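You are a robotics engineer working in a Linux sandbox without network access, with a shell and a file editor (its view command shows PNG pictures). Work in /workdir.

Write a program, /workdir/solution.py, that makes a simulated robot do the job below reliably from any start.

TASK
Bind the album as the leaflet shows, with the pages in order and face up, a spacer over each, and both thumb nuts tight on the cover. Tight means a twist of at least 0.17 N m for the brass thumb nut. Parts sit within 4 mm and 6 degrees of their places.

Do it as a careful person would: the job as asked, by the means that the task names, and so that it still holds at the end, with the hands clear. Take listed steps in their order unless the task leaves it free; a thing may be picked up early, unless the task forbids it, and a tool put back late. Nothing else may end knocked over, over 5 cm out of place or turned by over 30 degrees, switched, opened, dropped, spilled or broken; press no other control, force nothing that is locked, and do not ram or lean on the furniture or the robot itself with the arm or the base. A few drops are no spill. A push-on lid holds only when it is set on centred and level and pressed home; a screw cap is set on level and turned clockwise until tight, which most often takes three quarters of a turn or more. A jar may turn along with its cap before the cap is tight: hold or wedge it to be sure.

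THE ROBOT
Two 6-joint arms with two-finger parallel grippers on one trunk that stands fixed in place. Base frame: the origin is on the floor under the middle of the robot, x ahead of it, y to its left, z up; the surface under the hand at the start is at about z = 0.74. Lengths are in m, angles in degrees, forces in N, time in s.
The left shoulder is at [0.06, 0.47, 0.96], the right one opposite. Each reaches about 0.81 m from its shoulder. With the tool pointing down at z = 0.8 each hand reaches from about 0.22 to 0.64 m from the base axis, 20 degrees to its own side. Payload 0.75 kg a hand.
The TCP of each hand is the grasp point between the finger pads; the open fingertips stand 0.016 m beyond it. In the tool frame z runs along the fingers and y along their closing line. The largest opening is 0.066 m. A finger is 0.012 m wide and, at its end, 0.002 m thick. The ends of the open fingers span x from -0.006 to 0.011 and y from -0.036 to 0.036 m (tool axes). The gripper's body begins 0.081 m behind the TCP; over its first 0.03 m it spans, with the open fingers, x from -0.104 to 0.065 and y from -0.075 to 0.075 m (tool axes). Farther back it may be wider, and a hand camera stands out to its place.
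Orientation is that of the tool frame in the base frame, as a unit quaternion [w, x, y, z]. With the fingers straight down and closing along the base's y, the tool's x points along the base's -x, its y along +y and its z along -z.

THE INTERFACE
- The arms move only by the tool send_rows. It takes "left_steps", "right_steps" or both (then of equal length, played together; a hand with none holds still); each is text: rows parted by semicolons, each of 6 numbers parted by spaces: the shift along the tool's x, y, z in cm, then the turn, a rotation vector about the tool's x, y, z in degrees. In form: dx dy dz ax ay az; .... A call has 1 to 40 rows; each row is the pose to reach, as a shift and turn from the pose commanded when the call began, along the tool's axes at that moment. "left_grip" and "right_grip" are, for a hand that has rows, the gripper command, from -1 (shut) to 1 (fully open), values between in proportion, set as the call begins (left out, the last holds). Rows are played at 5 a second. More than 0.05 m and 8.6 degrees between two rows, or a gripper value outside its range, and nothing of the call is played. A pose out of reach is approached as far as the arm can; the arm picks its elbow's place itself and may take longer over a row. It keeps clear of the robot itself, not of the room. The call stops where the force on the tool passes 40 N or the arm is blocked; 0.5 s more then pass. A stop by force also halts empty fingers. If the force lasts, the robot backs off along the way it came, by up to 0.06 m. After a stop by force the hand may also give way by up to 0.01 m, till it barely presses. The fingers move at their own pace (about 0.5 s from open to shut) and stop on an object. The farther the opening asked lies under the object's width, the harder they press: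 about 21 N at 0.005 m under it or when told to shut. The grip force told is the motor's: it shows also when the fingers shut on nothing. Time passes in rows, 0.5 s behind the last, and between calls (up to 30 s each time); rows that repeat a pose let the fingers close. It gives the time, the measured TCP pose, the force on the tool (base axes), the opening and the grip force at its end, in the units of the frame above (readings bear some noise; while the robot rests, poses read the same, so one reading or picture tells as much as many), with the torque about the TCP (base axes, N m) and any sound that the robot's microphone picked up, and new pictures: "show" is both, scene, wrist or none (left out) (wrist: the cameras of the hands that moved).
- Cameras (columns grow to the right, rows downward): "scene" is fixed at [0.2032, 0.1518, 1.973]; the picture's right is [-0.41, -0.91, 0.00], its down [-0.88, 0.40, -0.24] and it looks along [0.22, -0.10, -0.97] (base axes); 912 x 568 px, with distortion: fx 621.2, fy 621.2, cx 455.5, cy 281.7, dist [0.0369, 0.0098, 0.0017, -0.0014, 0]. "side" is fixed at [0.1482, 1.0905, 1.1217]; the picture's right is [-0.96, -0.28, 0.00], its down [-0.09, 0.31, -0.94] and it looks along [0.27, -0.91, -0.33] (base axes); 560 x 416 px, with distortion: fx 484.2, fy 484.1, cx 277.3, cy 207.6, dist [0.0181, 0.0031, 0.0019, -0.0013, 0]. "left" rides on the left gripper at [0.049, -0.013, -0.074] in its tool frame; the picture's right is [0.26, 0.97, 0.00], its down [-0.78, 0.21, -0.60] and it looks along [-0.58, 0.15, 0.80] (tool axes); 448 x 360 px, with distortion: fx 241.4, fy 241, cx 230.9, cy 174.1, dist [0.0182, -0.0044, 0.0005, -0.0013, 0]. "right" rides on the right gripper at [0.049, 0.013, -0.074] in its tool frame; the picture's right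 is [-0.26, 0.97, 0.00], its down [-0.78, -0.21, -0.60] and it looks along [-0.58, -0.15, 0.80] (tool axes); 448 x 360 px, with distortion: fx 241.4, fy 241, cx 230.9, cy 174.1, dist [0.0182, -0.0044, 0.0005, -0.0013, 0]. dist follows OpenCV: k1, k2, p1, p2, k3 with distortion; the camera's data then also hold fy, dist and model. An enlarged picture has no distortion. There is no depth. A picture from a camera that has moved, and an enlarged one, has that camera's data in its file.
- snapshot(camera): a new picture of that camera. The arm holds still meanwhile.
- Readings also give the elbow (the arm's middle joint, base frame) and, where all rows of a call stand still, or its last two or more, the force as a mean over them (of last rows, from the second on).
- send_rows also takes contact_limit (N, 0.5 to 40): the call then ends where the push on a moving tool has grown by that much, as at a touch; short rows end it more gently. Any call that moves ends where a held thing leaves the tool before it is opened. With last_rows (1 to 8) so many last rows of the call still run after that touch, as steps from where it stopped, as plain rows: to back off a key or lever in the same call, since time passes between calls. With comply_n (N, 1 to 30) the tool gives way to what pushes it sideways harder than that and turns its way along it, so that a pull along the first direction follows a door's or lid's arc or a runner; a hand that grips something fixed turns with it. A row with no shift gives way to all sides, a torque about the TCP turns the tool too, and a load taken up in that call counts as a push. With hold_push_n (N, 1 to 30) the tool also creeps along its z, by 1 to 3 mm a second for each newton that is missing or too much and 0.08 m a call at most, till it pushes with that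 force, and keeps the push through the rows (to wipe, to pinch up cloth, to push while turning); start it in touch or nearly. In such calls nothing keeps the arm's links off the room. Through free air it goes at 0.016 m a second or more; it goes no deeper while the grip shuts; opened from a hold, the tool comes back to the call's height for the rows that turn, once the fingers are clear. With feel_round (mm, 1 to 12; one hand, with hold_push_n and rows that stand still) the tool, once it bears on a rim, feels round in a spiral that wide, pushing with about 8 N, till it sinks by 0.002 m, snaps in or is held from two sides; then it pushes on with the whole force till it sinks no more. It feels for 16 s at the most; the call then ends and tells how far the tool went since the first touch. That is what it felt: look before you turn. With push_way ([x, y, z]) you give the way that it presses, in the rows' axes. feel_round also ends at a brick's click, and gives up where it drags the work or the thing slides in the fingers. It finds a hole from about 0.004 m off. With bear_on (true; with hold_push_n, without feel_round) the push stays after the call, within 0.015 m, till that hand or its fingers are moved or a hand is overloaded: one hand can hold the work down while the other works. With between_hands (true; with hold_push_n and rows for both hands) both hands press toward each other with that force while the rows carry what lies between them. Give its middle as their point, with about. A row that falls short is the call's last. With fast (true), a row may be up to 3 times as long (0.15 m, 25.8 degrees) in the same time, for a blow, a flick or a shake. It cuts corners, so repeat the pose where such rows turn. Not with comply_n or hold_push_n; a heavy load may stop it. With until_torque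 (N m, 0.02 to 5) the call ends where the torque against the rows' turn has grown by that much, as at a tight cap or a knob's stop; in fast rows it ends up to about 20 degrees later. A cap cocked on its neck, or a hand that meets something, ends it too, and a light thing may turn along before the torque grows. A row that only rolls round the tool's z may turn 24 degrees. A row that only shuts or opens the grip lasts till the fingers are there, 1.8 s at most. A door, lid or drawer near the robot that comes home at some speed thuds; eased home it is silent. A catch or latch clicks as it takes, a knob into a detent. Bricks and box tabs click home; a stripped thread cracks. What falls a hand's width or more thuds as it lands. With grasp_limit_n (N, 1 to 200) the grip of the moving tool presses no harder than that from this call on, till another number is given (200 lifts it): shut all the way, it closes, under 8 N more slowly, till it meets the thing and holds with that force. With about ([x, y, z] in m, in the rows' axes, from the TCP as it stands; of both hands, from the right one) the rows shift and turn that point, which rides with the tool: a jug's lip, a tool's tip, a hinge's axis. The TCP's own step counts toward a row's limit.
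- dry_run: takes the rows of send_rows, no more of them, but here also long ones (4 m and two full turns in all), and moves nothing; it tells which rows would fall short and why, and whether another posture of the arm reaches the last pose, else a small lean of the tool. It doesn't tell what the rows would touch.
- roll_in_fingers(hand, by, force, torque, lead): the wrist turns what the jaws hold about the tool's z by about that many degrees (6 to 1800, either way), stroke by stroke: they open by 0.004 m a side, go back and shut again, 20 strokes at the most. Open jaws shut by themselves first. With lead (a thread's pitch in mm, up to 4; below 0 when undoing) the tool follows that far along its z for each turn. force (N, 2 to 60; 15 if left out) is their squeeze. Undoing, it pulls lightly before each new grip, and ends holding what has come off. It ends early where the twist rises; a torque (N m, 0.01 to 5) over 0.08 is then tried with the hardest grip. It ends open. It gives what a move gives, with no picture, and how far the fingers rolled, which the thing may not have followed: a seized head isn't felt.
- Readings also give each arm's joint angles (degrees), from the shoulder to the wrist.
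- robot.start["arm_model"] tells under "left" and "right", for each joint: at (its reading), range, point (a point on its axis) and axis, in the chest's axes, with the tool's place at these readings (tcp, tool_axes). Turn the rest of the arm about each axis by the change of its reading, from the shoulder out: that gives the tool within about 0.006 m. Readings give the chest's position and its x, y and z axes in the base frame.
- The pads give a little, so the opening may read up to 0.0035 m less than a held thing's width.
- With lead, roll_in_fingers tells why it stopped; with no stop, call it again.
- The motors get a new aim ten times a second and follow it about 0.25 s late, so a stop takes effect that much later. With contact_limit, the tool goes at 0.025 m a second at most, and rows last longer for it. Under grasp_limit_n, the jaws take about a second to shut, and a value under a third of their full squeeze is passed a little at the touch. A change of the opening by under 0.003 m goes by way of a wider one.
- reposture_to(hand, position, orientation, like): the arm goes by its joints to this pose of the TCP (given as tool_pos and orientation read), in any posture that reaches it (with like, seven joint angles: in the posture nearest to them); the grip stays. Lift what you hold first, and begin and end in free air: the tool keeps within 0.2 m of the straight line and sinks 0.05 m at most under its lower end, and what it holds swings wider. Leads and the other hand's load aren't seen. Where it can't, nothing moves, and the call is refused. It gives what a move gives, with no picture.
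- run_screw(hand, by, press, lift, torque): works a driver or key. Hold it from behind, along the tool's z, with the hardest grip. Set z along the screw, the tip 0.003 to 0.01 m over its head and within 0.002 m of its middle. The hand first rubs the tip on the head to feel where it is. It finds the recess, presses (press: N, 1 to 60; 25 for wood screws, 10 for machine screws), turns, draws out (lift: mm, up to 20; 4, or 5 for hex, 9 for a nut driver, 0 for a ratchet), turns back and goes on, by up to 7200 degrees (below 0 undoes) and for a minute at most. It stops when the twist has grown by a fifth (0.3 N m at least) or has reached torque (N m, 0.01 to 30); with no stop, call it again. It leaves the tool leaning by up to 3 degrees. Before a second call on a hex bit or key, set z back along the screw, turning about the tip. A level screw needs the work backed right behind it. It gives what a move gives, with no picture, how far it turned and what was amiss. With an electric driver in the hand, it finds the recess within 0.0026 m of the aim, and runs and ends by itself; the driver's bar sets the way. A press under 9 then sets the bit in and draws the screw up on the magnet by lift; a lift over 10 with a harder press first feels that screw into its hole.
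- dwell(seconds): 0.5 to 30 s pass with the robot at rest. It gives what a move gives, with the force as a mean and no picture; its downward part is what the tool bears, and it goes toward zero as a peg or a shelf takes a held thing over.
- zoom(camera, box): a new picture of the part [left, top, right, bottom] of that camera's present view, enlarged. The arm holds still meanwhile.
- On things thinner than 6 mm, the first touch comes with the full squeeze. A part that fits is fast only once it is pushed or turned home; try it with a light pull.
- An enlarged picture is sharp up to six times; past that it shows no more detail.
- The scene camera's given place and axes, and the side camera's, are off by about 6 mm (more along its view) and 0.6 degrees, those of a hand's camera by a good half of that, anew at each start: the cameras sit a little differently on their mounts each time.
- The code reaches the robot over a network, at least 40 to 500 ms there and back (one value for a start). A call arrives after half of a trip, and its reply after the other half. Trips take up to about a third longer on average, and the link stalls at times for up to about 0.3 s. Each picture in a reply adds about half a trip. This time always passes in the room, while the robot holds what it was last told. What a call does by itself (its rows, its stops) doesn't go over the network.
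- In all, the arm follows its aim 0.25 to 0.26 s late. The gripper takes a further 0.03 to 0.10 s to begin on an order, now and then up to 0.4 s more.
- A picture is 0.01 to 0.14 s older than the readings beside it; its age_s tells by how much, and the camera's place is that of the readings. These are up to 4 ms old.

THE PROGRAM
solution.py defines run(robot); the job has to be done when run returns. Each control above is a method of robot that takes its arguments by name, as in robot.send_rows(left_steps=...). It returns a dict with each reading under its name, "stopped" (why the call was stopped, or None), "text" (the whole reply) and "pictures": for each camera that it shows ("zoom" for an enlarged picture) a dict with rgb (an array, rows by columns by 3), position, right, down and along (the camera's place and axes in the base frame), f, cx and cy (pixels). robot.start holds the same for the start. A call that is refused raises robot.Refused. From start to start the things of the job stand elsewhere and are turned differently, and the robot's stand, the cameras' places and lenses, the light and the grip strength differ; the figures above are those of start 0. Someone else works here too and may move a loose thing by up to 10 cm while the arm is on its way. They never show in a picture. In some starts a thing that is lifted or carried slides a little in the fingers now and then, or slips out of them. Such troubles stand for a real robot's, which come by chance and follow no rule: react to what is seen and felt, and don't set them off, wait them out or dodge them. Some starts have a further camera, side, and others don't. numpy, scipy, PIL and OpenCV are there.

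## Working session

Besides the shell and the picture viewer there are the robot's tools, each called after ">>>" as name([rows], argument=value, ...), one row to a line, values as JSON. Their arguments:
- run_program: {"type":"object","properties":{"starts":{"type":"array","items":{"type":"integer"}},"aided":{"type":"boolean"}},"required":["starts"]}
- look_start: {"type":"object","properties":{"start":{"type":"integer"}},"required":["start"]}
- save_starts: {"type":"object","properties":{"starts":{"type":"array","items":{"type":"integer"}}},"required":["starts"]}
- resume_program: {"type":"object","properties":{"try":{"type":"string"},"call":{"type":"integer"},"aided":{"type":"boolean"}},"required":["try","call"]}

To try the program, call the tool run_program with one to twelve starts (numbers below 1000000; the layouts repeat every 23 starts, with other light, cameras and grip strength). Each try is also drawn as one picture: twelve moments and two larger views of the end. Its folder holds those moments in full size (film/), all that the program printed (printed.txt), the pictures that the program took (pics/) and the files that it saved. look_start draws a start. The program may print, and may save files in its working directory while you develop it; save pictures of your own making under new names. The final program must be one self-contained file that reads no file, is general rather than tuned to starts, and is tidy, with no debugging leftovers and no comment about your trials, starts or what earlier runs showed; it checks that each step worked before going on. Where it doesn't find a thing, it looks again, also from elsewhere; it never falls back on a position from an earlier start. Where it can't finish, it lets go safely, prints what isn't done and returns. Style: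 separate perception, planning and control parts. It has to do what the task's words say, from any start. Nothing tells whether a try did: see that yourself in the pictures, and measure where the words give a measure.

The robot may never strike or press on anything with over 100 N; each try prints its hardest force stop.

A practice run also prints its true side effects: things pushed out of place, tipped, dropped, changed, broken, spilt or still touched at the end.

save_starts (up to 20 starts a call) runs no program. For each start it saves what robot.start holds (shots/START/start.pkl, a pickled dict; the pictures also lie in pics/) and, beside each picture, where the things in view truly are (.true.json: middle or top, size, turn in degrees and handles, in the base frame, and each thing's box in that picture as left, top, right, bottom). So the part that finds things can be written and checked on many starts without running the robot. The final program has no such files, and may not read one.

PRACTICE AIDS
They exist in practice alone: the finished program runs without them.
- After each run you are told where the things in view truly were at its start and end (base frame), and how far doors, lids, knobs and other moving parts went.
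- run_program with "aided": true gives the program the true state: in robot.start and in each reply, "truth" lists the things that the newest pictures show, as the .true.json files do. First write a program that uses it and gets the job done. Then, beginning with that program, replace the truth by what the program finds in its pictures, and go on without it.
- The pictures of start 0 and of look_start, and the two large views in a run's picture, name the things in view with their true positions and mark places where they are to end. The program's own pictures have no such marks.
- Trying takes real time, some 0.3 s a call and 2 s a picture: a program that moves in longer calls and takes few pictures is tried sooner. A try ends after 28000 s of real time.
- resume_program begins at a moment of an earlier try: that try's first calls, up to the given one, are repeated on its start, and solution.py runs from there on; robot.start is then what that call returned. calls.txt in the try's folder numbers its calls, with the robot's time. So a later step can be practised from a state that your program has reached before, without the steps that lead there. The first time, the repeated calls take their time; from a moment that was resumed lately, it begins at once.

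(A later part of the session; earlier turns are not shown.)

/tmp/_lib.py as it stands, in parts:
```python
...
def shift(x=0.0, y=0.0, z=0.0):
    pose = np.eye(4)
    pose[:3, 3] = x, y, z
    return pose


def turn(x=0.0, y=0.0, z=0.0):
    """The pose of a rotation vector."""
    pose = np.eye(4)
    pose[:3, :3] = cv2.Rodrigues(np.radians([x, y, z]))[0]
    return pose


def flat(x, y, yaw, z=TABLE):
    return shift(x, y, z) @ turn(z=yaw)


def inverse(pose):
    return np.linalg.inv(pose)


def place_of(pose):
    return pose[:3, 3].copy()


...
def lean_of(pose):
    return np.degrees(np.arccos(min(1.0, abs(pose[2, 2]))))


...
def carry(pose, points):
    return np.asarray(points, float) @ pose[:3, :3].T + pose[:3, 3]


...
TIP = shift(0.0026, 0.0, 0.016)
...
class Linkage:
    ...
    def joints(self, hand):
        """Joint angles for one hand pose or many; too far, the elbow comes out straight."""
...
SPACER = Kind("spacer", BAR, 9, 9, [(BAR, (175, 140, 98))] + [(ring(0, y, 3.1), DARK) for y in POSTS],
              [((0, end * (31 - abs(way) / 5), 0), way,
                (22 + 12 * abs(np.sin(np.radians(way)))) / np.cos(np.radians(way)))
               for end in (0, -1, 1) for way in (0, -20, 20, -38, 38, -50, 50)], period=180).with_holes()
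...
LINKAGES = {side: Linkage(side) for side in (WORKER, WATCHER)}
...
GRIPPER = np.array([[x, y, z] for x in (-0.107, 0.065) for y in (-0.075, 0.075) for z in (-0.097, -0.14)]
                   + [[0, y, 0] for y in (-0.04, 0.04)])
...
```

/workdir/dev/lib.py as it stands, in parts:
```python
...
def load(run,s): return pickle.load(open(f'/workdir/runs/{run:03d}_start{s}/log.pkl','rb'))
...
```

```bash
cd /workdir; cat dev/devlog.py dev/lib.py dev/i2.py dev/d2.py dev/x10.py dev/x8.py dev/ed.py; grep -n "" runs/056_start216/printed.txt | sed -n '1,400p' | grep -n -i -E "move|trouble|slip" | head -80
```

```text
import pickle, traceback, time
LOG = []
TEXT = []
def note(tag, **kw):
    for k, v in list(kw.items()):
        if isinstance(v, View):
            kw[k] = dict(rgb=v.rgb.astype(np.uint8), f=v.focal[0], fy=v.focal[1], cx=v.centre[0], cy=v.centre[1], dist=v.dist, pose=v.pose.copy(), hidden=np.packbits(v.hidden))
    LOG.append((tag, kw))
def say(*a):
    TEXT.append('[%d] ' % CALLS[0] + ' '.join(str(x) for x in a))
def mmdeg(o):
    return np.round(np.asarray(o) * [1e3, 1e3, 1e3, 1, 1, 1][:len(o)], 1)
CALLS = [0]
class Counted:
    def __init__(self, robot): self._r = robot; self.start = robot.start; self.Refused = robot.Refused
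    def __getattr__(self, name):
        f = getattr(self._r, name)
        def call(**kw):
            r = f(**kw); CALLS[0] += 1
            LOG.append(('call', dict(name=name, kw=kw, reply={k: v for k, v in r.items() if k not in ('pictures',)})))
            return r
        return call
def save_log():
    pickle.dump(LOG, open('log.pkl', 'wb'))
    open('say.txt', 'w').write('\n'.join(TEXT) + '\n')
np.set_printoptions(suppress=True, linewidth=200)
import io, sys as _sys
def _freeze(o):
    if isinstance(o, Kind): return ('Kind', o.name)
    if isinstance(o, Counted): return ('robot',)
    if isinstance(o, type) and globals().get(o.__name__) is o: return ('class', o.__name__)
def checkpoint(tag, state):
    f = io.BytesIO(); p = pickle.Pickler(f); p.persistent_id = _freeze; p.dump(state)
    STATES[CALLS[0]] = f.getvalue(); say('CHECKPOINT', tag)
STATES = {}
def restore(folder, call, robot):
    def thaw(i):
        return robot if i[0] == 'robot' else globals()[i[1]] if i[0] == 'class' else {k.name: k for k in KIT}[i[1]]
    u = pickle.Unpickler(io.BytesIO(pickle.load(open(f'/workdir/runs/{folder}/states.pkl', 'rb'))[call])); u.persistent_load = thaw
    CALLS[0] = call
    return u.load()
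_save = save_log
def save_log():
    _save(); pickle.dump(STATES, open('states.pkl', 'wb'))
def wrapped(angle, period=360.0): return (angle + period / 2) % period - period / 2
import glob,re,os
_src=''.join(open(f).read() for f in sorted(glob.glob('/workdir/dev/src/s*.py')))
open('/tmp/_lib.py','w').write(_src)
exec(compile(_src,'/tmp/_lib.py','exec'))
import pickle,time
from plot import grid,panel
def load(run,s): return pickle.load(open(f'/workdir/runs/{run:03d}_start{s}/log.pkl','rb'))
def bgr(a): return np.clip(a[...,::-1],0,255).astype(np.uint8).copy()
def overlay(view,outline,pose,scale=2,im=None,col=(0,0,255)):
    if im is None: im=cv2.resize(bgr(view.rgb),None,fx=scale,fy=scale,interpolation=cv2.INTER_CUBIC)
    for u in trace(view,outline,pose)[1]:
        cv2.circle(im,tuple(int(round(((v+.5)*scale-.5)*16)) for v in u),14,col,-1,cv2.LINE_AA,4)
    return im
def V(d):
    v=View(d,d['pose']);v.hidden=np.unpackbits(d['hidden'])[:v.hidden.size].reshape(v.hidden.shape);return v
KIND={k.name:k for k in KIT}
def say(*a):pass
def note(*a,**k):pass
def mmdeg(o): return np.round(np.asarray(o) * [1e3, 1e3, 1e3, 1, 1, 1][:len(o)], 1)
np.set_printoptions(suppress=True, linewidth=200)
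def wrapped(angle, period=360.0): return (angle + period / 2) % period - period / 2
from lib import *
import sys
run,s,a,b=map(int,sys.argv[1:5]);key=sys.argv[5]
L=load(run,s);n=0;last=None
for tag,d in L:
    if tag=='call':
        n+=1
        if a<=n<=b:
            r=d['reply']
            print(n,d['name'],np.round(r.get('right_tool_pos',[0]),4),r.get('right_opening'),[(t['centre'],t['yaw'],t['tilt']) for t in r.get('truth',[]) if key in t['name']])
"""d2.py run start call... : pictures noted at these calls, with overlays"""
from lib import *
import sys
run,s=int(sys.argv[1]),int(sys.argv[2]);want=list(map(int,sys.argv[3:]))
L=load(run,s);n=int(os.environ.get('N0',0));out=[]
for tag,d in L:
    if tag=='call': n+=1;continue
    if n in want and 'view' in d:
        v=V(d['view']);sc=520/v.size[0];im=None
        if tag=='sight': im=overlay(v,KIND[d['kind']].outline,d['part'],sc)
        elif tag=='look': im=overlay(v,KIND[d['kind']].outline,d['pose'],sc)
        elif tag=='cover': im=overlay(v,COVER.outline,d['pose'],sc)
        elif tag=='nut': im=overlay(v,NUT.outline,d['pose'],sc)
        if im is None: im=cv2.resize(bgr(v.rgb),None,fx=sc,fy=sc)
        im=cv2.copyMakeBorder(im,0,60,0,0,0)[:420,:520];im=cv2.copyMakeBorder(im,0,420-len(im),0,520-im.shape[1],0)
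        cv2.putText(im,f'{n} {tag}',(5,20),0,.7,(0,255,255),2);out.append(im)
out=out[:9];out+=[0*out[0]]*(-len(out)%3)
cv2.imwrite('/tmp/a.png',np.vstack([np.hstack(out[i:i+3]) for i in range(0,len(out),3)]))


def run(robot):
    robot = Counted(robot); t0 = time.time()
    try:
        bench, steps = restore('048_start131', 383, robot); bench.planner.margin = Planner.MARGINS[0]
        print(work(bench, steps))
    except Exception:
        say(traceback.format_exc()); print(traceback.format_exc()[-600:])
    say('real', time.time() - t0)
    save_log()


def run(robot):
    robot = Counted(robot); t0 = time.time()
    try:
        bench = Bench(robot)
        undone = work(bench, steps_of(bench))
        print("Not done: " + ", ".join(undone) if undone else "The album is bound.")
    except Exception:
        say(traceback.format_exc()); print(traceback.format_exc()[-600:])
    say('real', time.time() - t0)
    save_log()
def sub(f,a,b,n=1):
    f='/workdir/dev/src/'+f if '/' not in f else f
    s=open(f).read();assert a in s,(f,a);open(f,'w').write(s.replace(a,b) if n==0 else s.replace(a,b,n))
```

```bash
cd /workdir; ls runs/056_start216; grep -n -E "^\[(3[6-9][0-9]|40[0-9])\]" runs/056_start216/say.txt; cd dev; python i2.py 56 216 390 404 nut; python i2.py 56 216 390 404 spacer; cat src/s9_main.py
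```

```text
calls.txt
film
film.png
log.pkl
pics
printed.txt
say.txt
solution.py
states.pkl
241:[363] look right pink page grid True quality 1.88 moved [-3.3  0.7  0.3 -0.1 -0.  -0.5] err [-0.9 -1.3  1.1  0.1]
242:[364] look right pink page grid True quality 1.80 moved [ 0.   0.7 -0.1  0.1 -0.   0.1] err [-0.9 -1.3  1.   0.1]
243:[366] grasp off [-1.2 -0.8  0.1 -0.1  0.1  0. ]
244:[367] closed 0.0304 33.1 off [-0.4 -0.2  0.3 -0.1  0.1  0.1]
245:[370] post True [-6.2  0.8 -1.7  0.6] [-0.5  0.4 -0.4 -0.  -0.1  0.1]
246:[371] sight pink page share 0.98 0.77 rel [-1.6 -0.4 85.9 -0.3  0.4  0.1] surprise [-1.2 -0.2 -1.9 -0.2  0.3  0.3] album [ 0.1 -1.1 -0.2 -0.1]
247:[373] sight pink page share 0.96 0.78 rel [-1.9  0.7 81.1  0.1  0.1  0.2] surprise [-1.1  1.5  3.2  0.3  0.1 -0. ] album [-0.  -0.1 -0.1 -0. ]
248:[374]   settle [[1.54, -0.5, 0.65], [1.53, -0.72, 0.96]]
249:[375]   settle [[-0.27, -0.09, 0.09], [-0.27, 0.08, 0.14]]
250:[377] sight pink page share 0.95 0.78 rel [-0.9 -0.5 68.3  0.1 -0.   0.1] surprise [-0.6 -0.1  0.2 -0.   0.1  0. ] album [-0.2 -0.1 -0.1 -0. ]
251:[379] sight pink page share 0.91 0.76 rel [-1.1 -0.5 67.5  0.4  2.8 -0.2] surprise [ 0.   0.1  4.8  0.4  2.9 -0.2] album [ 0.1 -0.1  0.   0.2]
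252:[379] SWEEP [-1.  -0.5]
253:[381] sight pink page share 0.95 0.76 rel [-0.8  0.2 63.6  2.5  1.6 -0.1] surprise [ 0.1  0.8  1.5  2.2  1.1 -0.2] album [-0.2  0.2  0.2  0.1]
254:[381] SWEEP [-0.7  0.2]
255:[383] sight pink page share 0.95 0.75 rel [-0.8 -0.1 62.8  0.6  0.4  0. ] surprise [-1.1  1.3  0.6  0.3 -0.  -0.2] album [-1.7 -1.  -0.2  0.3]
256:[387] sight pink page share 0.92 0.82 rel [-0.8 -0.1 49.5 -0.2  0.6 -0.2] surprise [-0.8 -0.1  0.5 -0.2  0.6 -0.2] album [-0.7 -0.8  0.   0.3]
257:[387] CHECKPOINT threading the spacer
258:[391] map album 0.87 [-2.6 -0.   0.   0.   0.  -0.2]
259:[391] map 4 of 4 []
260:[391] move spacer right tilt 33 rough [ 0.683 -0.121] -> (array([ 0.42 , -0.558]), -90)
261:[393] look right spacer grid True quality 1.72 moved [-0.8 -0.5  0.1 -0.   0.  -0. ] err [-2.  -0.1  1.5  0.6]
262:[394] look right spacer grid True quality 1.78 moved [-0.4  0.6  0.3  0.   0.   0. ] err [-2.1 -0.2  1.3  0.4]
263:[396] grasp off [-0.3 -1.   1.7 -0.  -0.2 -0. ]
264:[398] closed 0.0214 31.9 off [ 1.7  0.4  1.4  0.  -0.5 -0.2]
265:[400] placed 0.0214 [-1.9 -0.2 -1.7  0.2  0.5  0.2]
266:[402] move spacer right tilt 0  [ 0.419 -0.556] -> None
267:[403] look right spacer grid True quality 1.86 moved [ 0.6 -0.7  0.2 -0.  -0.   0.3] err [ 0.   0.6  1.3 -0.1]
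268:[404] look right spacer grid True quality 1.85 moved [-0.3  0.1  0.1 -0.1  0.1 -0. ] err [ 0.   0.6  1.3 -0.2]
269:[406] grasp off [0.5 0.3 1.5 0.  0.1 0. ]
270:[407] closed 0.0208 33.4 off [ 0.6  0.5  1.   0.1 -0.2  0.1]
390 send_rows [ 0.121  -0.7839  0.9845] 0.066 [([0.359, -0.049, 0.746], 4.0, 0), ([0.553, -0.338, 0.746], 99.0, 0)]
391 snapshot [0] None [([0.359, -0.049, 0.746], 4.0, 0), ([0.553, -0.338, 0.746], 99.0, 0)]
392 send_rows [ 0.6286 -0.1844  0.8523] 0.066 [([0.359, -0.049, 0.746], 4.0, 0), ([0.553, -0.338, 0.746], 99.0, 0)]
393 send_rows [ 0.6268 -0.1844  0.8236] 0.066 [([0.359, -0.049, 0.746], 4.0, 0), ([0.553, -0.338, 0.746], 99.0, 0)]
394 send_rows [ 0.6442 -0.1663  0.7827] 0.066 [([0.359, -0.049, 0.746], 4.0, 0), ([0.553, -0.338, 0.746], 99.0, 0)]
395 send_rows [ 0.6487 -0.161   0.7711] 0.04 [([0.359, -0.049, 0.746], 4.0, 0), ([0.553, -0.338, 0.746], 99.0, 0)]
396 send_rows [ 0.6539 -0.1534  0.7585] 0.04 [([0.359, -0.049, 0.746], 4.0, 0), ([0.553, -0.338, 0.746], 99.0, 0)]
397 send_rows [ 0.6558 -0.1519  0.7582] 0.022 [([0.359, -0.049, 0.746], 4.0, 0), ([0.553, -0.338, 0.746], 99.0, 0)]
398 send_rows [ 0.6558 -0.152   0.7581] 0.0214 [([0.359, -0.049, 0.746], 4.0, 0), ([0.553, -0.338, 0.746], 99.0, 0)]
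399 send_rows [ 0.4623 -0.5571  0.7764] 0.0214 [([0.359, -0.049, 0.746], 4.0, 0), ([0.483, -0.399, 0.751], 123.0, 90)]
400 send_rows [ 0.459  -0.5567  0.7533] 0.0214 [([0.359, -0.049, 0.746], 4.0, 0), ([0.483, -0.399, 0.751], 123.0, 90)]
401 send_rows [ 0.4597 -0.557   0.7531] 0.0404 [([0.359, -0.049, 0.746], 4.0, 0), ([0.483, -0.399, 0.751], 123.0, 90)]
402 send_rows [ 0.4598 -0.5565  0.785 ] 0.0404 [([0.359, -0.049, 0.746], 4.0, 0), ([0.483, -0.399, 0.751], 123.0, 90)]
403 send_rows [ 0.4219 -0.5553  0.8376] 0.066 [([0.359, -0.049, 0.746], 4.0, 0), ([0.483, -0.399, 0.751], 123.0, 90)]
404 send_rows [ 0.4223 -0.556   0.7881] 0.066 [([0.359, -0.049, 0.746], 4.0, 0), ([0.483, -0.399, 0.751], 123.0, 90)]
390 send_rows [ 0.121  -0.7839  0.9845] 0.066 [([0.683, -0.123, 0.744], 139.0, 0), ([0.423, -0.209, 0.751], 88.0, 0), ([0.423, -0.208, 0.773], 88.0, 0), ([0.423, -0.209, 0.762], 88.0, 0), ([0.424, -0.209, 0.784], 89.0, 0)]
391 snapshot [0] None [([0.683, -0.123, 0.744], 139.0, 0), ([0.423, -0.209, 0.751], 88.0, 0), ([0.423, -0.208, 0.773], 88.0, 0), ([0.423, -0.209, 0.762], 88.0, 0), ([0.424, -0.209, 0.784], 89.0, 0)]
392 send_rows [ 0.6286 -0.1844  0.8523] 0.066 [([0.683, -0.123, 0.744], 139.0, 0), ([0.423, -0.209, 0.751], 88.0, 0), ([0.423, -0.208, 0.773], 88.0, 0), ([0.423, -0.209, 0.762], 88.0, 0), ([0.424, -0.209, 0.784], 89.0, 0)]
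393 send_rows [ 0.6268 -0.1844  0.8236] 0.066 [([0.683, -0.123, 0.744], 139.0, 0), ([0.423, -0.209, 0.751], 88.0, 0), ([0.423, -0.208, 0.773], 88.0, 0), ([0.423, -0.209, 0.762], 88.0, 0), ([0.424, -0.209, 0.784], 89.0, 0)]
394 send_rows [ 0.6442 -0.1663  0.7827] 0.066 [([0.683, -0.123, 0.744], 139.0, 0), ([0.423, -0.209, 0.751], 88.0, 0), ([0.423, -0.208, 0.773], 88.0, 0), ([0.423, -0.209, 0.762], 88.0, 0), ([0.424, -0.209, 0.784], 89.0, 0)]
395 send_rows [ 0.6487 -0.161   0.7711] 0.04 [([0.683, -0.123, 0.744], 139.0, 0), ([0.423, -0.209, 0.751], 88.0, 0), ([0.423, -0.208, 0.773], 88.0, 0), ([0.423, -0.209, 0.762], 88.0, 0), ([0.424, -0.209, 0.784], 89.0, 0)]
396 send_rows [ 0.6539 -0.1534  0.7585] 0.04 [([0.683, -0.123, 0.744], 139.0, 0), ([0.423, -0.209, 0.751], 88.0, 0), ([0.423, -0.208, 0.773], 88.0, 0), ([0.423, -0.209, 0.762], 88.0, 0), ([0.424, -0.209, 0.784], 89.0, 0)]
397 send_rows [ 0.6558 -0.1519  0.7582] 0.022 [([0.684, -0.123, 0.745], 140.0, 0), ([0.423, -0.209, 0.751], 88.0, 0), ([0.423, -0.208, 0.773], 88.0, 0), ([0.423, -0.209, 0.762], 88.0, 0), ([0.424, -0.209, 0.784], 89.0, 0)]
398 send_rows [ 0.6558 -0.152   0.7581] 0.0214 [([0.684, -0.123, 0.745], 140.0, 0), ([0.423, -0.209, 0.751], 88.0, 0), ([0.423, -0.208, 0.773], 88.0, 0), ([0.423, -0.209, 0.762], 88.0, 0), ([0.424, -0.209, 0.784], 89.0, 0)]
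399 send_rows [ 0.4623 -0.5571  0.7764] 0.0214 [([0.422, -0.556, 0.769], -90.0, 1), ([0.423, -0.209, 0.751], 88.0, 0), ([0.423, -0.208, 0.773], 88.0, 0), ([0.423, -0.209, 0.762], 88.0, 0), ([0.424, -0.209, 0.784], 89.0, 0)]
400 send_rows [ 0.459  -0.5567  0.7533] 0.0214 [([0.418, -0.555, 0.746], -90.0, 2), ([0.423, -0.209, 0.751], 88.0, 0), ([0.423, -0.208, 0.773], 88.0, 0), ([0.423, -0.209, 0.762], 88.0, 0), ([0.424, -0.209, 0.784], 89.0, 0)]
401 send_rows [ 0.4597 -0.557   0.7531] 0.0404 [([0.418, -0.555, 0.744], -90.0, 0), ([0.423, -0.209, 0.751], 88.0, 0), ([0.423, -0.208, 0.773], 88.0, 0), ([0.423, -0.209, 0.762], 88.0, 0), ([0.424, -0.209, 0.784], 89.0, 0)]
402 send_rows [ 0.4598 -0.5565  0.785 ] 0.0404 [([0.418, -0.555, 0.744], -90.0, 0), ([0.423, -0.209, 0.751], 88.0, 0), ([0.423, -0.208, 0.773], 88.0, 0), ([0.423, -0.209, 0.762], 88.0, 0), ([0.424, -0.209, 0.784], 89.0, 0)]
403 send_rows [ 0.4219 -0.5553  0.8376] 0.066 [([0.418, -0.555, 0.744], -90.0, 0), ([0.423, -0.209, 0.751], 88.0, 0), ([0.423, -0.208, 0.773], 88.0, 0), ([0.423, -0.209, 0.762], 88.0, 0), ([0.424, -0.209, 0.784], 89.0, 0)]
404 send_rows [ 0.4223 -0.556   0.7881] 0.066 [([0.418, -0.555, 0.744], -90.0, 0), ([0.423, -0.209, 0.751], 88.0, 0), ([0.423, -0.208, 0.773], 88.0, 0), ([0.423, -0.209, 0.762], 88.0, 0), ([0.424, -0.209, 0.784], 89.0, 0)]


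# =============================================================================
# The job
# =============================================================================

def steps_of(bench):
    binder, fastener = Binder(bench), Fastener(bench)
    return ([("mapping the table", bench.set_up), ("setting out the back", bench.set_out_back)]
            + [(f"threading the {kind.name}", functools.partial(binder.add, kind)) for kind in STACK]
            + [(f"fastening nut {index}", functools.partial(fastener.fasten, y)) for index, y in enumerate(POSTS, 1)]
            + [("checking the nuts", functools.partial(fastener.check, y)) for y in 4 * POSTS])


def work(bench, steps):
    """Takes the steps in order, each in several attempts; gives the names of those that are not done."""
    troubles = (Trouble, bench.robot.Refused, ValueError, cv2.error)

    def insist(action):
        for _ in range(3):
            with contextlib.suppress(*troubles):
                return action()
            say("stand down failed")  # DEV

    for index, (name, step) in enumerate(steps):
        checkpoint(name, (bench, steps[index:]))  # DEV
        for _ in range(6):
            try:
                step()
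                break
            except troubles as trouble:
                print(f"While {name}: {trouble}")
                say("TROUBLE", name, trouble, "" if isinstance(trouble, Trouble) else traceback.format_exc())  # DEV
                insist(bench.recover)
        else:
            return [name for name, _ in itertools.groupby(name for name, _ in steps[index:])]
    insist(bench.stand_down)
    return []


def run(robot):
    bench = Bench(robot)
    undone = work(bench, steps_of(bench))
    print("Not done: " + ", ".join(undone) if undone else "The album is bound.")
```

```bash
cd /workdir/dev; cat > j1.py <<'E'
from lib import *
import sys
L=load(56,216);calls=[d for t,d in L if t=='call']
def pose_of(r,side):
    w,x,y,z=r[side+'_orientation'];p=shift(*r[side+'_tool_pos']);p[:3,:3]=Rotation.from_quat([x,y,z,w]).as_matrix();return p
c=calls[398];prev=calls[397]['reply']
print(c['kw'].keys(), c['reply']['text'][:900])
P=pose_of(prev,'right')
rows=np.array([[float(v) for v in r.split()] for r in c['kw']['right_steps'].split(';')])
sp=flat(0.684,-0.123,140)
body=np.c_[SPACER.body,np.zeros(4)]
load_=carry(inverse(P)@sp,body)
lk=LINKAGES['right']
for r in rows:
    T=P@shift(*r[:3]/100)@turn(*r[3:]);H=T@TIP
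    pts=carry(T,load_);g=carry(H,GRIPPER)
    print(np.round(place_of(H),3),'lean %.0f'%lean_of(H),'load z %.3f'%pts[:,2].min(),'grip z %.3f'%g[:,2].min(),np.round(pts[pts[:,2].argmin()],3),np.round(lk.joints(H)))
for t in calls[398]['reply']['truth']: print(t['name'],t['centre'],t['yaw'],t['tilt'])
for t in calls[397]['reply']['truth']: print(t['name'],t['centre'],t['yaw'],t['tilt'])
E
python j1.py
```

```text
dict_keys(['right_steps']) t: 1004.8
left_tool_pos: [0.121, 0.7832, 0.9857]
left_orientation: [-0.011, -0.643, 0.765, -0.002]
left_force: [0.3, 1.9, 0.4]
left_moment: [-0.03, -0.01, -0.03]
left_opening: 0.066
left_finger_force: 0.0
left_joint angles: [-78.7, -4.9, 0.0, 110.1, -0.5, 76.0, 1.5]
left_elbow: [0.0671, 0.503, 1.2639]
right_tool_pos: [0.4623, -0.5571, 0.7764]
right_orientation: [-0.27, 0.0, 0.963, -0.001]
right_force: [2.1, -0.3, 0.8]
right_moment: [0.12, 0.08, 0.05]
right_opening: 0.0214
right_finger_force: 32.0
right_joint angles: [-9.7, 48.6, 0.0, 75.2, -5.1, 87.2, -8.1]
right_elbow: [0.3199, -0.5149, 1.1141]
right joints allow a turn about the tool's z of: [180.0, -160.0]
chest position: [-0.0001, -0.0, 0.9601]
chest axes: [[1.0, 0.0, 0.0], [0.0, 1.0, 0.0], [0.0, 0.0, 1.0]]
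[ 0.666 -0.144  0.788] lean 35 load z 0.781 grip z 0.787 [ 0.643 -0.158  0.781] [ 24.  58.  52.  20.  39. 143.]
[ 0.668 -0.145  0.829] lean 36 load z 0.822 grip z 0.828 [ 0.646 -0.158  0.822] [ 24.  55.  51.  19.  42. 145.]
[ 0.67  -0.145  0.871] lean 37 load z 0.863 grip z 0.869 [ 0.648 -0.159  0.863] [ 24.  52.  49.  18.  46. 147.]
[ 0.667 -0.145  0.857] lean 36 load z 0.850 grip z 0.856 [ 0.644 -0.159  0.85 ] [ 24.  53.  49.  18.  46. 146.]
[ 0.666 -0.176  0.863] lean 33 load z 0.853 grip z 0.859 [ 0.706 -0.103  0.853] [ 22.  50.  51.  17.  49. 138.]
[ 0.663 -0.202  0.862] lean 30 load z 0.846 grip z 0.856 [ 0.696 -0.127  0.846] [ 20.  49.  53.  16.  52. 130.]
[ 0.66  -0.216  0.839] lean 27 load z 0.820 grip z 0.833 [ 0.689 -0.14   0.82 ] [ 19.  50.  54.  16.  52. 126.]
[ 0.656 -0.229  0.817] lean 25 load z 0.794 grip z 0.811 [ 0.682 -0.153  0.794] [ 18.  52.  55.  15.  52. 122.]
[ 0.651 -0.255  0.792] lean 22 load z 0.764 grip z 0.785 [ 0.668 -0.178  0.764] [ 16.  53.  57.  15.  52. 113.]
[ 0.649 -0.278  0.806] lean 21 load z 0.774 grip z 0.798 [ 0.658 -0.201  0.774] [ 14.  50.  58.  13.  54. 106.]
[ 0.642 -0.302  0.805] lean 17 load z 0.769 grip z 0.798 [ 0.642 -0.227  0.769] [12. 50. 59. 12. 57. 99.]
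[ 0.634 -0.326  0.805] lean 14 load z 0.764 grip z 0.798 [ 0.626 -0.253  0.764] [11. 49. 60. 11. 60. 91.]
[ 0.625 -0.349  0.804] lean 11 load z 0.761 grip z 0.798 [ 0.608 -0.279  0.761] [ 9. 48. 61.  9. 63. 84.]
[ 0.615 -0.371  0.804] lean 9 load z 0.758 grip z 0.799 [ 0.59  -0.305  0.758] [ 7. 48. 62.  8. 66. 77.]
[ 0.605 -0.392  0.803] lean 6 load z 0.757 grip z 0.801 [ 0.571 -0.331  0.757] [ 6. 47. 63.  6. 68. 70.]
[ 0.594 -0.412  0.803] lean 5 load z 0.756 grip z 0.802 [ 0.57  -0.345  0.756] [ 4. 47. 64.  5. 71. 63.]
[ 0.581 -0.431  0.803] lean 5 load z 0.756 grip z 0.802 [ 0.549 -0.369  0.756] [ 3. 46. 64.  4. 73. 56.]
[ 0.569 -0.45   0.803] lean 7 load z 0.757 grip z 0.800 [ 0.528 -0.392  0.757] [ 1. 46. 65.  3. 76. 48.]
[ 0.555 -0.468  0.802] lean 10 load z 0.759 grip z 0.798 [ 0.506 -0.414  0.759] [-0. 46. 66.  1. 78. 41.]
[ 0.541 -0.484  0.802] lean 13 load z 0.762 grip z 0.797 [ 0.485 -0.436  0.762] [-2. 45. 68.  0. 80. 34.]
[ 0.527 -0.5    0.802] lean 16 load z 0.765 grip z 0.797 [ 0.464 -0.457  0.765] [-3. 45. 69. -1. 82. 27.]
[ 0.512 -0.515  0.802] lean 19 load z 0.770 grip z 0.796 [ 0.443 -0.478  0.77 ] [-5. 45. 70. -2. 84. 20.]
[ 0.496 -0.528  0.802] lean 22 load z 0.775 grip z 0.797 [ 0.423 -0.498  0.775] [-6. 44. 71. -3. 86. 13.]
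[ 0.48  -0.541  0.801] lean 25 load z 0.779 grip z 0.797 [ 0.403 -0.517  0.779] [-8. 44. 73. -4. 88.  6.]
[ 0.464 -0.553  0.801] lean 28 load z 0.784 grip z 0.798 [ 0.383 -0.535  0.784] [-9. 44. 74. -5. 89. -1.]
[ 0.447 -0.564  0.8  ] lean 32 load z 0.789 grip z 0.799 [ 0.364 -0.552  0.789] [-10.  44.  76.  -6.  91.  -8.]
[ 0.449 -0.562  0.797] lean 32 load z 0.786 grip z 0.796 [ 0.366 -0.55   0.786] [-10.  45.  76.  -6.  91.  -8.]
[ 0.448 -0.562  0.763] lean 32 load z 0.753 grip z 0.762 [ 0.364 -0.55   0.753] [-10.  49.  76.  -6.  87.  -7.]
album back [0.421, -0.27, 0.777] -91.0 0
orange album page [0.422, -0.277, 0.75] -91.0 0
album spacer [0.422, -0.556, 0.769] -90.0 1
green album page [0.421, -0.277, 0.761] -92.0 0
album spacer [0.423, -0.209, 0.751] 88.0 0
purple album page [0.42, -0.277, 0.772] -92.0 0
album spacer [0.423, -0.208, 0.773] 88.0 0
yellow album page [0.421, -0.278, 0.783] -92.0 0
album spacer [0.423, -0.209, 0.762] 88.0 0
pink album page [0.421, -0.278, 0.793] -92.0 0
album spacer [0.424, -0.209, 0.784] 89.0 0
album cover [0.433, -0.463, 0.747] 177.0 0
brass thumb nut [0.359, -0.049, 0.746] 4.0 0
brass thumb nut [0.483, -0.399, 0.751] 123.0 90
album back [0.421, -0.27, 0.777] -91.0 0
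orange album page [0.422, -0.277, 0.75] -91.0 0
album spacer [0.684, -0.123, 0.745] 140.0 0
green album page [0.421, -0.277, 0.761] -92.0 0
album spacer [0.423, -0.209, 0.751] 88.0 0
purple album page [0.42, -0.277, 0.772] -92.0 0
album spacer [0.423, -0.208, 0.773] 88.0 0
yellow album page [0.421, -0.278, 0.783] -92.0 0
album spacer [0.423, -0.209, 0.762] 88.0 0
pink album page [0.421, -0.278, 0.793] -92.0 0
album spacer [0.424, -0.209, 0.784] 89.0 0
album cover [0.436, -0.456, 0.747] -180.0 0
brass thumb nut [0.359, -0.049, 0.746] 4.0 0
brass thumb nut [0.553, -0.338, 0.746] 99.0 0
album leaflet [0.877, 0.04, 0.873] -96.0 0
```

```bash
cd /workdir; cat dev/src/s2_vision.py; cat dev/src/s8_nuts.py
```

```text
# =============================================================================
# Perception: cameras and the mat's grid
# =============================================================================

GRID = 0.0254


class View:
    """One picture, with its lens and the camera's pose."""

    def __init__(self, picture, pose=None):
        self.rgb = picture["rgb"].astype(np.float32)
        self.focal = np.array([picture["f"], picture.get("fy", picture["f"])])
        self.centre = np.array([picture["cx"], picture["cy"]])
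        self.dist = np.array(picture.get("dist", np.zeros(5)), float)
        self.size = np.array(self.rgb.shape[1::-1])
        self.pose = pose
        if pose is None:
            left, _, right = np.linalg.svd(np.c_[picture["right"], picture["down"], picture["along"]])
            self.pose = shift(*picture["position"])
            self.pose[:3, :3] = left @ right
        self.hidden = np.zeros(self.rgb.shape[:2], np.uint8)
        self.blocks = []
        self.levelled = False

    @property
    def eye(self):
        return place_of(self.pose)

    def project(self, points):
        local = (np.asarray(points) - self.eye) @ self.pose[:3, :3]
        x, y = (np.clip(local[..., i] / np.maximum(local[..., 2], 1e-3), -2, 2) for i in (0, 1))
        k1, k2, p1, p2, _ = self.dist
        r2 = x * x + y * y
        scale = 1 + k1 * r2 + k2 * r2 * r2
        return self.centre + self.focal * np.stack([x * scale + 2 * p1 * x * y + p2 * (r2 + 2 * x * x),
                                                    y * scale + 2 * p2 * x * y + p1 * (r2 + 2 * y * y)], -1)

    def rays(self, pixels):
        """Lines of sight in the camera's own axes."""
        normal = ((np.asarray(pixels, float) - self.centre) / self.focal).reshape(-1, 1, 2)
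        straight = cv2.undistortPoints(normal, np.eye(3), self.dist).reshape(-1, 2)
        return np.c_[straight, np.ones(len(straight))]

    def sees(self, pixels, margin=2):
        inside = ((pixels >= margin) & (pixels <= self.size - 1 - margin)).all(-1)
        at = np.clip(np.round(pixels), 0, self.size - 1).astype(int)
        return inside & (self.hidden[at[..., 1], at[..., 0]] == 0)

    def hide(self, points):
        """Marks the outline of some points as blocked from view."""
        cv2.fillConvexPoly(self.hidden, cv2.convexHull(self.project(points).astype(np.int32)), 1)

    def hide_prism(self, pose, polygon, height):
        self.hide(carry(pose, [[*corner, z] for corner in polygon for z in (0, height)]))

    def behind_blocks(self, points):
        """Which points lie behind one of the blocks, boxes given as (pose, corner, corner) in mm."""
        behind = np.zeros(len(points), bool)
        for pose, *corners in self.blocks:
            start = carry(inverse(pose), points)
            way = carry(inverse(pose), self.eye) - start
            crossings = (np.array(corners)[:, None] * MM - start) / np.where(abs(way) < 1e-9, 1e-9, way)
            behind |= np.maximum(crossings.min(0).max(1), 0) < crossings.max(0).min(1)
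        return behind

    def from_above(self, centre, half, pitch, z):
        """A level plane seen from above (columns along x), and what of it is in sight."""
        xs, ys = (np.arange(-n, n + 1) * pitch for n in np.ceil(np.asarray(half) / pitch))
        x, y = np.meshgrid(centre[0] + xs, centre[1] + ys)
        pixels = self.project(np.stack([x, y, np.full_like(x, z)], -1)).astype(np.float32)
        blur = max(0.3, 0.4 * pitch * self.focal[0] / length(self.eye - [*centre[:2], z]))
        image = cv2.remap(cv2.GaussianBlur(self.rgb, (0, 0), blur), pixels, None, cv2.INTER_LINEAR)
        return image, self.sees(pixels), np.array([x[0, 0], y[0, 0]])


def sample(image, pixels):
    return map_coordinates(image, [pixels[..., 1], pixels[..., 0]], order=1, mode="nearest")


def peak_offset(before, at, after):
    return np.clip(0.5 * (before - after) / np.minimum(before - 2 * at + after, -1e-9), -1, 1)


def thin_lines(view):
    """Pixels, normals and strengths of faint bright lines on a plain grey ground."""
    grey = view.rgb.mean(2)
    level = np.log(grey + 8)
    y, x = np.mgrid[-10:11, -10:11]
    angles = np.arange(16) * np.pi / 16
    responses = []
    for angle in angles:
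        across = (x * np.cos(angle) + y * np.sin(angle)) / 1.1
        bell = np.exp(-across ** 2 / 2 - (y * np.cos(angle) - x * np.sin(angle)) ** 2 / 32)
        kernel = (1 - across ** 2) * bell
        kernel -= bell * kernel.sum() / bell.sum()
        responses.append(cv2.filter2D(level, -1, (2 * kernel / abs(kernel).sum()).astype(np.float32)))
    responses = np.array(responses)
    best = responses.max(0)
    smooth = cv2.GaussianBlur(level, (0, 0), 1.0)
    colour = cv2.GaussianBlur(view.rgb, (0, 0), 1.5)
    window = np.ones((9, 9))
    plain = ((np.ptp(colour, axis=2) < 0.3 * (colour.max(2) + 8)) & (grey < 170) & (view.hidden == 0)
             & (cv2.dilate(smooth, window) - cv2.erode(smooth, window) < 0.42))
    plain[:5] = plain[-5:] = plain[:, :5] = plain[:, -5:] = False
    noise = 1.48 * np.median(abs(responses[::4][:, plain])) if plain.any() else 1.0
    rows, columns = np.nonzero(plain & (best > max(3.2 * noise, 0.012)))
    index, strength = responses[:, rows, columns].argmax(0), best[rows, columns]
    angle = (index + peak_offset(responses[index - 1, rows, columns], strength,
                                 responses[(index + 1) % 16, rows, columns])) * np.pi / 16
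    pixels, normals = np.c_[columns, rows], np.c_[np.cos(angle), np.sin(angle)]
    before, after = sample(best, pixels - normals), sample(best, pixels + normals)
    step = abs(sample(smooth, pixels - 3 * normals) - sample(smooth, pixels + 3 * normals))
    keep = (strength > before) & (strength > after) & (step < 1.2 * strength)
    pixels = pixels + normals * peak_offset(before, strength, after)[:, None]
    return pixels[keep], normals[keep], np.minimum(strength[keep], 0.08)


def pose_from_grid(view):
    """The camera's true turn and height from the mat's grid, or None if too little shows."""
    pixels, normals, weight = thin_lines(view)
    if len(pixels) < 200:
        return None
    rays = view.rays(pixels)
    axes = view.pose[:3, :3]
    steep = unit(rays) @ axes[2] < -0.3
    rays, normals, weight = rays[steep], normals[steep], weight[steep]
    planes = unit(np.cross(rays, np.c_[-normals[:, 1], normals[:, 0], 0 * weight]))
    for spread in np.repeat([0.15, 0.1, 0.06, 0.04, 0.04], 3):
        turned = planes @ axes.T
        across = (abs(turned[:, 0]) <= abs(turned[:, 1])).astype(int)
        along = np.eye(3)[1 - across]
        miss = (turned * along).sum(1)
        step = solve(np.cross(turned, along), -miss, weight / (1 + (miss / spread) ** 2) ** 2, 1e-3)
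        axes = turn(*np.degrees(step))[:3, :3] @ axes
    good = abs(miss) < 0.12
    rays, across, weight = rays[good], across[good], weight[good]
    sight, normal = rays @ axes.T, np.eye(3)[across]
    slope = -(sight * normal).sum(1) / sight[:, 2]
    spots = sight[:, :2] / sight[:, 2:] * (view.eye[2] - TABLE)
    away = length(spots - np.median(spots[sight[:, 2] <= np.median(sight[:, 2])], axis=0))
    near = weight / (1 + (away / 0.15) ** 4)
    heights = view.eye[2] - TABLE + np.arange(-0.02, 0.02, 0.0005)
    comb = (near * np.exp(2j * np.pi * np.outer(heights, slope) / GRID)) @ normal[:, :2]
    best = abs(comb).sum(1).argmax()
    eye = np.r_[-np.angle(comb[best]) / (2 * np.pi) * GRID, heights[best]]
    for spread, extent in np.repeat([(3, 0.15), (2, 0.2), (1.5, 0.3), (1, 0.5), (0.6, 1), (0.5, 1)], 2, axis=0):
        sight = rays @ axes.T
        ahead = (sight * normal).sum(1)
        line = np.round((eye[across] - ahead * eye[2] / sight[:, 2]) / GRID) * GRID
        plane = normal * eye[2] + np.outer(line - eye[across], UP)
        scale = view.focal[0] / length((plane @ axes)[:, :2])
        miss = (plane * sight).sum(1) * scale
        slopes = np.c_[np.cross(sight, plane), -sight[:, 2:] * normal[:, :2], ahead] * scale[:, None]
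        step = solve(slopes, -miss, weight / (1 + (away / extent) ** 4) / (1 + (miss / spread) ** 2) ** 2, 1.0)
        axes, eye = turn(*np.degrees(step[:3]))[:3, :3] @ axes, eye + step[3:]
    close = abs(miss) < 0.6
    view.grid_info = (int(close.sum()), round(close.mean(), 2), np.bincount(across[close], minlength=2))  # DEV
    if close.mean() < 0.5 or np.bincount(across[close], minlength=2).min() < 60:
        return None
    pose = shift(*view.eye[:2], TABLE + eye[2])
    pose[:3, :3] = axes
    return pose


def solve(slopes, values, weights, damping):
    """Weighted least squares."""
    normal = slopes.T @ (slopes * weights[:, None]) + damping * np.eye(slopes.shape[1])
    return np.linalg.solve(normal, slopes.T @ (weights * values))


# =============================================================================
# Perception: fitting outlines to edges
# =============================================================================

def trace(view, outline, pose):
    """The outline's points in sight: places, pixels and normals in the picture."""
    points, tangents, facing = outline.seen_from(carry(inverse(pose), view.eye))
    points, tangents = carry(pose, points), tangents @ pose[:3, :3].T
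    pixels = view.project(points)
    along = unit(view.project(points + 0.1 * MM * tangents) - pixels)
    keep = facing & view.sees(pixels) & ~view.behind_blocks(points)
    return points[keep], pixels[keep], np.c_[along[:, 1], -along[:, 0]][keep]


def edge_profiles(image, pixels, normals, steps):
    """How fast the colour changes along each normal, and how distinct that is, from 0 to 1."""
    tangents = np.c_[-normals[:, 1], normals[:, 0]]
    reach = np.r_[steps[0] - (steps[1] - steps[0]), steps, steps[-1] + (steps[1] - steps[0])]
    lines = pixels[:, None] + normals[:, None] * reach[:, None]
    colour = sum(cv2.remap(image, (lines + side * tangents[:, None]).astype(np.float32), None,
                           cv2.INTER_CUBIC, borderMode=cv2.BORDER_REPLICATE) for side in (-1.5, 0, 1.5)) / 3
    change = length(colour[:, 2:] - colour[:, :-2]) / (2 * (steps[1] - steps[0]))
    return change, change / (change + 0.04 * (colour[:, 1:-1].mean(2) + 40))


def seek_outline(view, outline, pose, reach):
    """Shifts an outline, by up to three reaches along x, y and z, to where it meets most edges."""
    points, pixels, normals = trace(view, outline, pose)
    if len(points) < 12:
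        return pose
    slopes = np.stack([((view.project(points + way * MM) - pixels) * normals).sum(1) / MM for way in np.eye(3)])
    pitch = 1.5 / abs(slopes).max(1)
    shifts = np.stack(np.meshgrid(*(step * np.arange(-(far // step), far // step + 1)
                                    for far, step in zip(reach, pitch))), -1).reshape(-1, 3)
    limit = int(np.dot(reach, abs(slopes)).max()) + 2
    _, sharp = edge_profiles(cv2.GaussianBlur(view.rgb, (0, 0), 1.2), pixels, normals, np.arange(-limit, limit + 1.0))
    score = sum(profile[np.round(shifts @ slope).astype(int) + limit] for profile, slope in zip(sharp, slopes.T))
    return shift(*shifts[(score / len(points) - 0.03 * (length(shifts) / max(reach)) ** 2).argmax()]) @ pose


def fit_outline(view, outline, pose, doubt, reaches=(6, 4, 2.5, 1.5, 1.5)):
    """Lays an outline on the picture's edges.

    doubt is how far the pose given may be off (three shifts, three turns, in its own axes).
    Gives the pose and the share of the outline that lies on an edge.
    """
    image = cv2.GaussianBlur(view.rgb, (0, 0), 0.8)
    start, doubt, share = pose, np.asarray(doubt, float), 0.0
    for reach in reaches:
        points, pixels, normals = trace(view, outline, pose)
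        if len(points) < 12:
            return start, 0.0
        steps = np.arange(-2 * reach, 2 * reach + 0.1, 0.5)
        change, sharp = edge_profiles(image, pixels, normals, steps)
        peaks = np.zeros_like(sharp)
        peaks[:, 1:-1] = sharp[:, 1:-1] * (change[:, 1:-1] >= np.maximum(change[:, :-2], change[:, 2:]))
        at = np.clip((peaks ** 2 * np.exp(-(steps / reach) ** 2 / 2)).argmax(1), 1, len(steps) - 2)
        each = np.arange(len(at))
        found = steps[at] + 0.5 * peak_offset(change[each, at - 1], change[each, at], change[each, at + 1])
        strength = peaks[each, at]
        local = carry(inverse(pose), points)
        slopes = np.stack([((view.project(carry(nudged(pose, 1e-3 * way), local)) - pixels)
                            * normals).sum(1) * 1e3 for way in np.diag(doubt)], 1)
        rows, pull = np.r_[slopes, np.eye(6)], offset(np.eye(4), inverse(pose) @ start) / doubt
        miss = found
        for spread in (2 * reach, reach, reach / 2, reach / 3):
            weight = 2 * strength ** 2 / (1 + (miss / spread) ** 2) ** 2
            step = solve(rows, np.r_[found, pull], np.r_[weight, np.ones(6)], 0.0)
            miss = found - slopes @ step
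        pose = nudged(pose, step * doubt)
        share = np.mean((abs(miss) < 1.0) & (strength > 0.3))
    return pose, share


class Fastener:
    """Runs the thumb nuts down the posts and tightens them, guided by the worker's own camera."""

    CLOSE_UP = [90, 30, 370, 255]
    HOVER, PLUNGE, HIGH = 2.5 * MM, 8 * MM, 46 * MM
    STARTED, SEATED, PITCH = POST_TOP - 4 * MM, level_of(len(STACK)), 0.8 * MM
    OPEN, STROKE = 50 * MM, 150
    PRESS, SNUG, TIGHT = 12.0, 0.12, 0.24
    GRIP = Grasp(NUT, ((0, 0, 5.3 * MM), 90, 24 * MM), 180, 0).hold

    def __init__(self, bench):
        self.bench, self.arm = bench, bench.arms[WORKER]
        self.hold = None
        self.play = np.eye(4)
        self.begun = set()
        self.firm_tries = 0

    def post(self, y):
        """The frame at the foot of a post."""
        return self.bench.album.pose @ shift(y=y * MM) @ self.play

    def find_cover(self, view, anew=False):
        """Takes the album's pose from that of its cover."""
        lift = shift(z=self.SEATED - COVER.thickness)
        pose, share = sight_cover(view, self.bench.album.pose @ lift, anew)
        say("cover share %.2f" % share, mmdeg(offset(self.bench.album.pose @ lift, pose)))  # DEV
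        note("cover", view=view, pose=pose, guess=self.bench.album.pose @ lift)  # DEV
        if share < 0.45:
            raise Trouble("the album is not where it was")
        self.bench.album.pose = flat(*pose[:2, 3], yaw_of(pose), pose[2, 3] - lift[2, 3])

    def come_over(self, y):
        """Takes the hand high over a post, with its camera over the cover, and finds the album."""
        self.bench.park(WATCHER)
        self.play = np.eye(4)
        hover = self.post(y) @ shift(z=POST_TOP + self.HIGH) @ self.hold
        if self.bench.move:
            self.bench.carry_to(hover, show="wrist")
        else:
            self.bench.travel(self.arm, hover, grip=self.OPEN, show="wrist")
        self.find_cover(self.arm.take_bearings(), anew=True)

    def measure(self, y, with_post=False):
        """Finds the held nut and the album in a close-up; gives the nut's pose at the post."""
        view = self.arm.view(self.CLOSE_UP)
        nut, share = sight_nut(view, self.arm.pose @ inverse(self.hold), 4 * MM, 1.5 * MM)
        say("held nut share %.2f" % share, mmdeg(offset(self.arm.pose @ inverse(self.hold), nut)))  # DEV
        note("nut", view=view, pose=nut)  # DEV
        if share < 0.4:
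            raise Trouble("the nut is not in the hand as it should be")
        self.hold = inverse(nut) @ self.arm.pose
        view.hide_prism(nut, 1.08 * NUT.body, NUT.thickness)
        self.find_cover(view)
        if with_post:
            foot = self.bench.album.pose @ shift(y=y * MM)
            pose, share = sight_post(view, foot)
            say("post share %.2f" % share, np.round(place_of(inverse(foot) @ pose) * 1e3, 2))  # DEV
            if share < 0.5:
                raise Trouble("the post is not where it should be")
            self.play = shift(*place_of(inverse(foot) @ pose)[:2])
        say("nut rel", np.round(offset(np.eye(4), inverse(self.post(y)) @ nut) * [1e3, 1e3, 1e3, 1, 1, 1], 2))  # DEV
        return inverse(self.post(y)) @ nut

    def start_nut(self, y):
        """Sets a nut on a post and gives it its first turn."""
        hold = self.bench.fetch(NUT)
        thing = self.bench.move.thing
        self.hold = turn(z=-np.degrees(np.arctan2(hold[1, 0], hold[0, 0]))) @ hold
        self.come_over(y)
        self.arm.settle(self.post(y) @ shift(z=POST_TOP + self.HIGH) @ self.hold, 0.8)
        self.measure(y, with_post=True)
        for dx, dy in ((0, 0), (0, 0), (0.9, 0), (-0.9, 0), (0, 0.9), (0, -0.9)):
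            self.arm.settle(self.post(y) @ shift(z=POST_TOP + 6 * MM) @ self.hold, 0.8)
            self.measure(y)
            nut = self.post(y) @ shift(dx * MM, dy * MM, POST_TOP + self.HOVER)
            self.arm.line_up(nut @ self.hold, place_of(nut)[None], 0.45 * MM)
            self.arm.sink(nut @ self.hold, raised(nut, -self.PLUNGE) @ self.hold, 0.002)
            say("plunged", mmdeg(offset(self.post(y), self.arm.pose @ inverse(self.hold))))  # DEV
            place = place_of(self.measure(y))
            if place[2] < (POST_TOP + self.STARTED) / 2 and length(place[:2]) < 2 * MM:
                break
        else:
            raise Trouble("the nut does not go on its post")
        self.begun.add(y)
        self.bench.use_up(thing)
        try:
            self.stroke(self.STROKE, 23, self.SNUG, 0.7 * self.PRESS)
        finally:
            self.bench.let_go()

    def stroke(self, end, step, torque, press):
        """Turns the gripped nut while pressing the album to the table; tells whether the torque rose."""
        z0 = self.arm.pose[2, 3]  # DEV
        self.arm.bear_down(press)
        force = self.arm.read("force")  # DEV
        start = self.arm.q[5]  # DEV
        z1 = self.arm.pose[2, 3]  # DEV
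        stopped = self.arm.roll(end, step, until_torque=torque)
        say("stroke", torque, stopped, "%.0f" % (self.arm.q[5] - start), force, self.arm.read("opening"), self.arm.read("moment"), "z %.1f %.1f %.1f" % ((z0 - TABLE) / MM, (z1 - z0) / MM, (self.arm.pose[2, 3] - z0) / MM), self.arm.read("force")[2])  # DEV
        if not stopped:
            self.arm.bear_down(0.0)
        return stopped and self.arm.read("opening") > 18 * MM

    def find_nut(self, y):
        """Goes with open fingers to the nut on a post; gives its pose, or None if it is not there."""
        self.hold = self.GRIP
        self.come_over(y)
        guess = self.post(y) @ shift(z=(self.STARTED + self.SEATED) / 2)
        self.arm.settle(raised(guess, 0.018) @ self.GRIP, 0.8)
        view = self.arm.view(self.CLOSE_UP)
        nut, share = sight_nut(view, guess, 4 * MM, 2 * MM)
        say("find nut share %.2f" % share, mmdeg(offset(self.post(y), nut)))  # DEV
        note("nut", view=view, pose=nut)  # DEV
        return nut if share > 0.5 else None

    def take_hold(self, nut):
        """Turns the open hand back, centres it on a nut and grips; gives the nut's pose."""
        self.arm.roll(-self.STROKE, 23, grip=self.OPEN, show="wrist")
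        for _ in range(3):
            view = self.arm.view()
            seen, share = sight_nut(view, nut, 5 * MM, 0.5 * MM)
            say("regrip share %.2f" % share, mmdeg(offset(nut, seen))[:3])  # DEV
            note("nut", view=view, pose=seen)  # DEV
            if share < 0.6:
                raise Trouble("the nut is not on its post")
            self.bench.album.pose = shift(*offset(nut, seen)[:2]) @ self.bench.album.pose
            nut = flat(*seen[:2, 3], np.degrees(np.arctan2(*self.arm.pose[1::-1, 0])), nut[2, 3])
            miss = offset(nut @ self.GRIP, self.arm.pose)
            say("  miss", mmdeg(miss))  # DEV
            if length(miss[:2]) < 1.1 * MM and abs(miss[2]) < 1.2 * MM and length(miss[3:]) < 1.3:
                break
            self.arm.settle(nut @ self.GRIP, 0.6, show="wrist")
        self.arm.move(self.arm.pose, grip=32 * MM)
        self.arm.set_grip(0.0)
        say("gripped", self.arm.read("opening"))  # DEV
        if not 18 * MM < self.arm.read("opening") < 26 * MM:
            raise Trouble("the fingers missed the nut")
        return nut

    def drive(self, nut, snug=False):
        """Runs a nut down in quick strokes until it is snug, then slowly until it is tight."""
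        seat = self.bench.album.pose[2, 3] + self.SEATED
        for _ in range(16):
            nut = self.take_hold(nut)
            start, height = self.arm.q[5], self.arm.pose[2, 3]
            if snug:
                stopped = self.stroke(start + 64, 4, self.TIGHT, self.PRESS)
            else:
                stopped = self.stroke(self.STROKE, 23, self.SNUG, self.PRESS)
            advance = self.arm.q[5] - start
            if advance > 50 and not snug:
                self.firm_tries = 0
            hand = self.arm.pose
            self.arm.move(hand, hand, raised(hand, height - hand[2, 3]), grip=self.OPEN)
            if snug and stopped:
                return
            snug = stopped
            nut = raised(nut, -np.clip(advance / 360 * self.PITCH, 0, max(nut[2, 3] - seat, 0)))
        raise Trouble("the nut does not get tight")

    def fasten(self, y):
        """Puts a nut on a post, unless it is there, and makes it tight."""
        nut = self.find_nut(y) if y in self.begun else None
        if nut is None:
            if y in self.begun:
                self.begun.remove(y)
                self.bench.loose.append(NUT)
            self.start_nut(y)
            nut = self.post(y) @ shift(z=self.STARTED - self.PITCH / 2)
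        self.drive(nut)

    def check(self, y):
        """Sees that a nut sits on the cover and tries it again, until the stack has settled under both."""
        if self.firm_tries >= 2 * len(POSTS):
            return
        nut = self.find_nut(y)
        if nut is None or (inverse(self.post(y)) @ nut)[2, 3] > self.SEATED + 2.5 * MM:
            raise Trouble("the nut does not sit on the cover")
        self.drive(self.post(y) @ shift(z=self.SEATED), snug=True)
        self.firm_tries += 1
```

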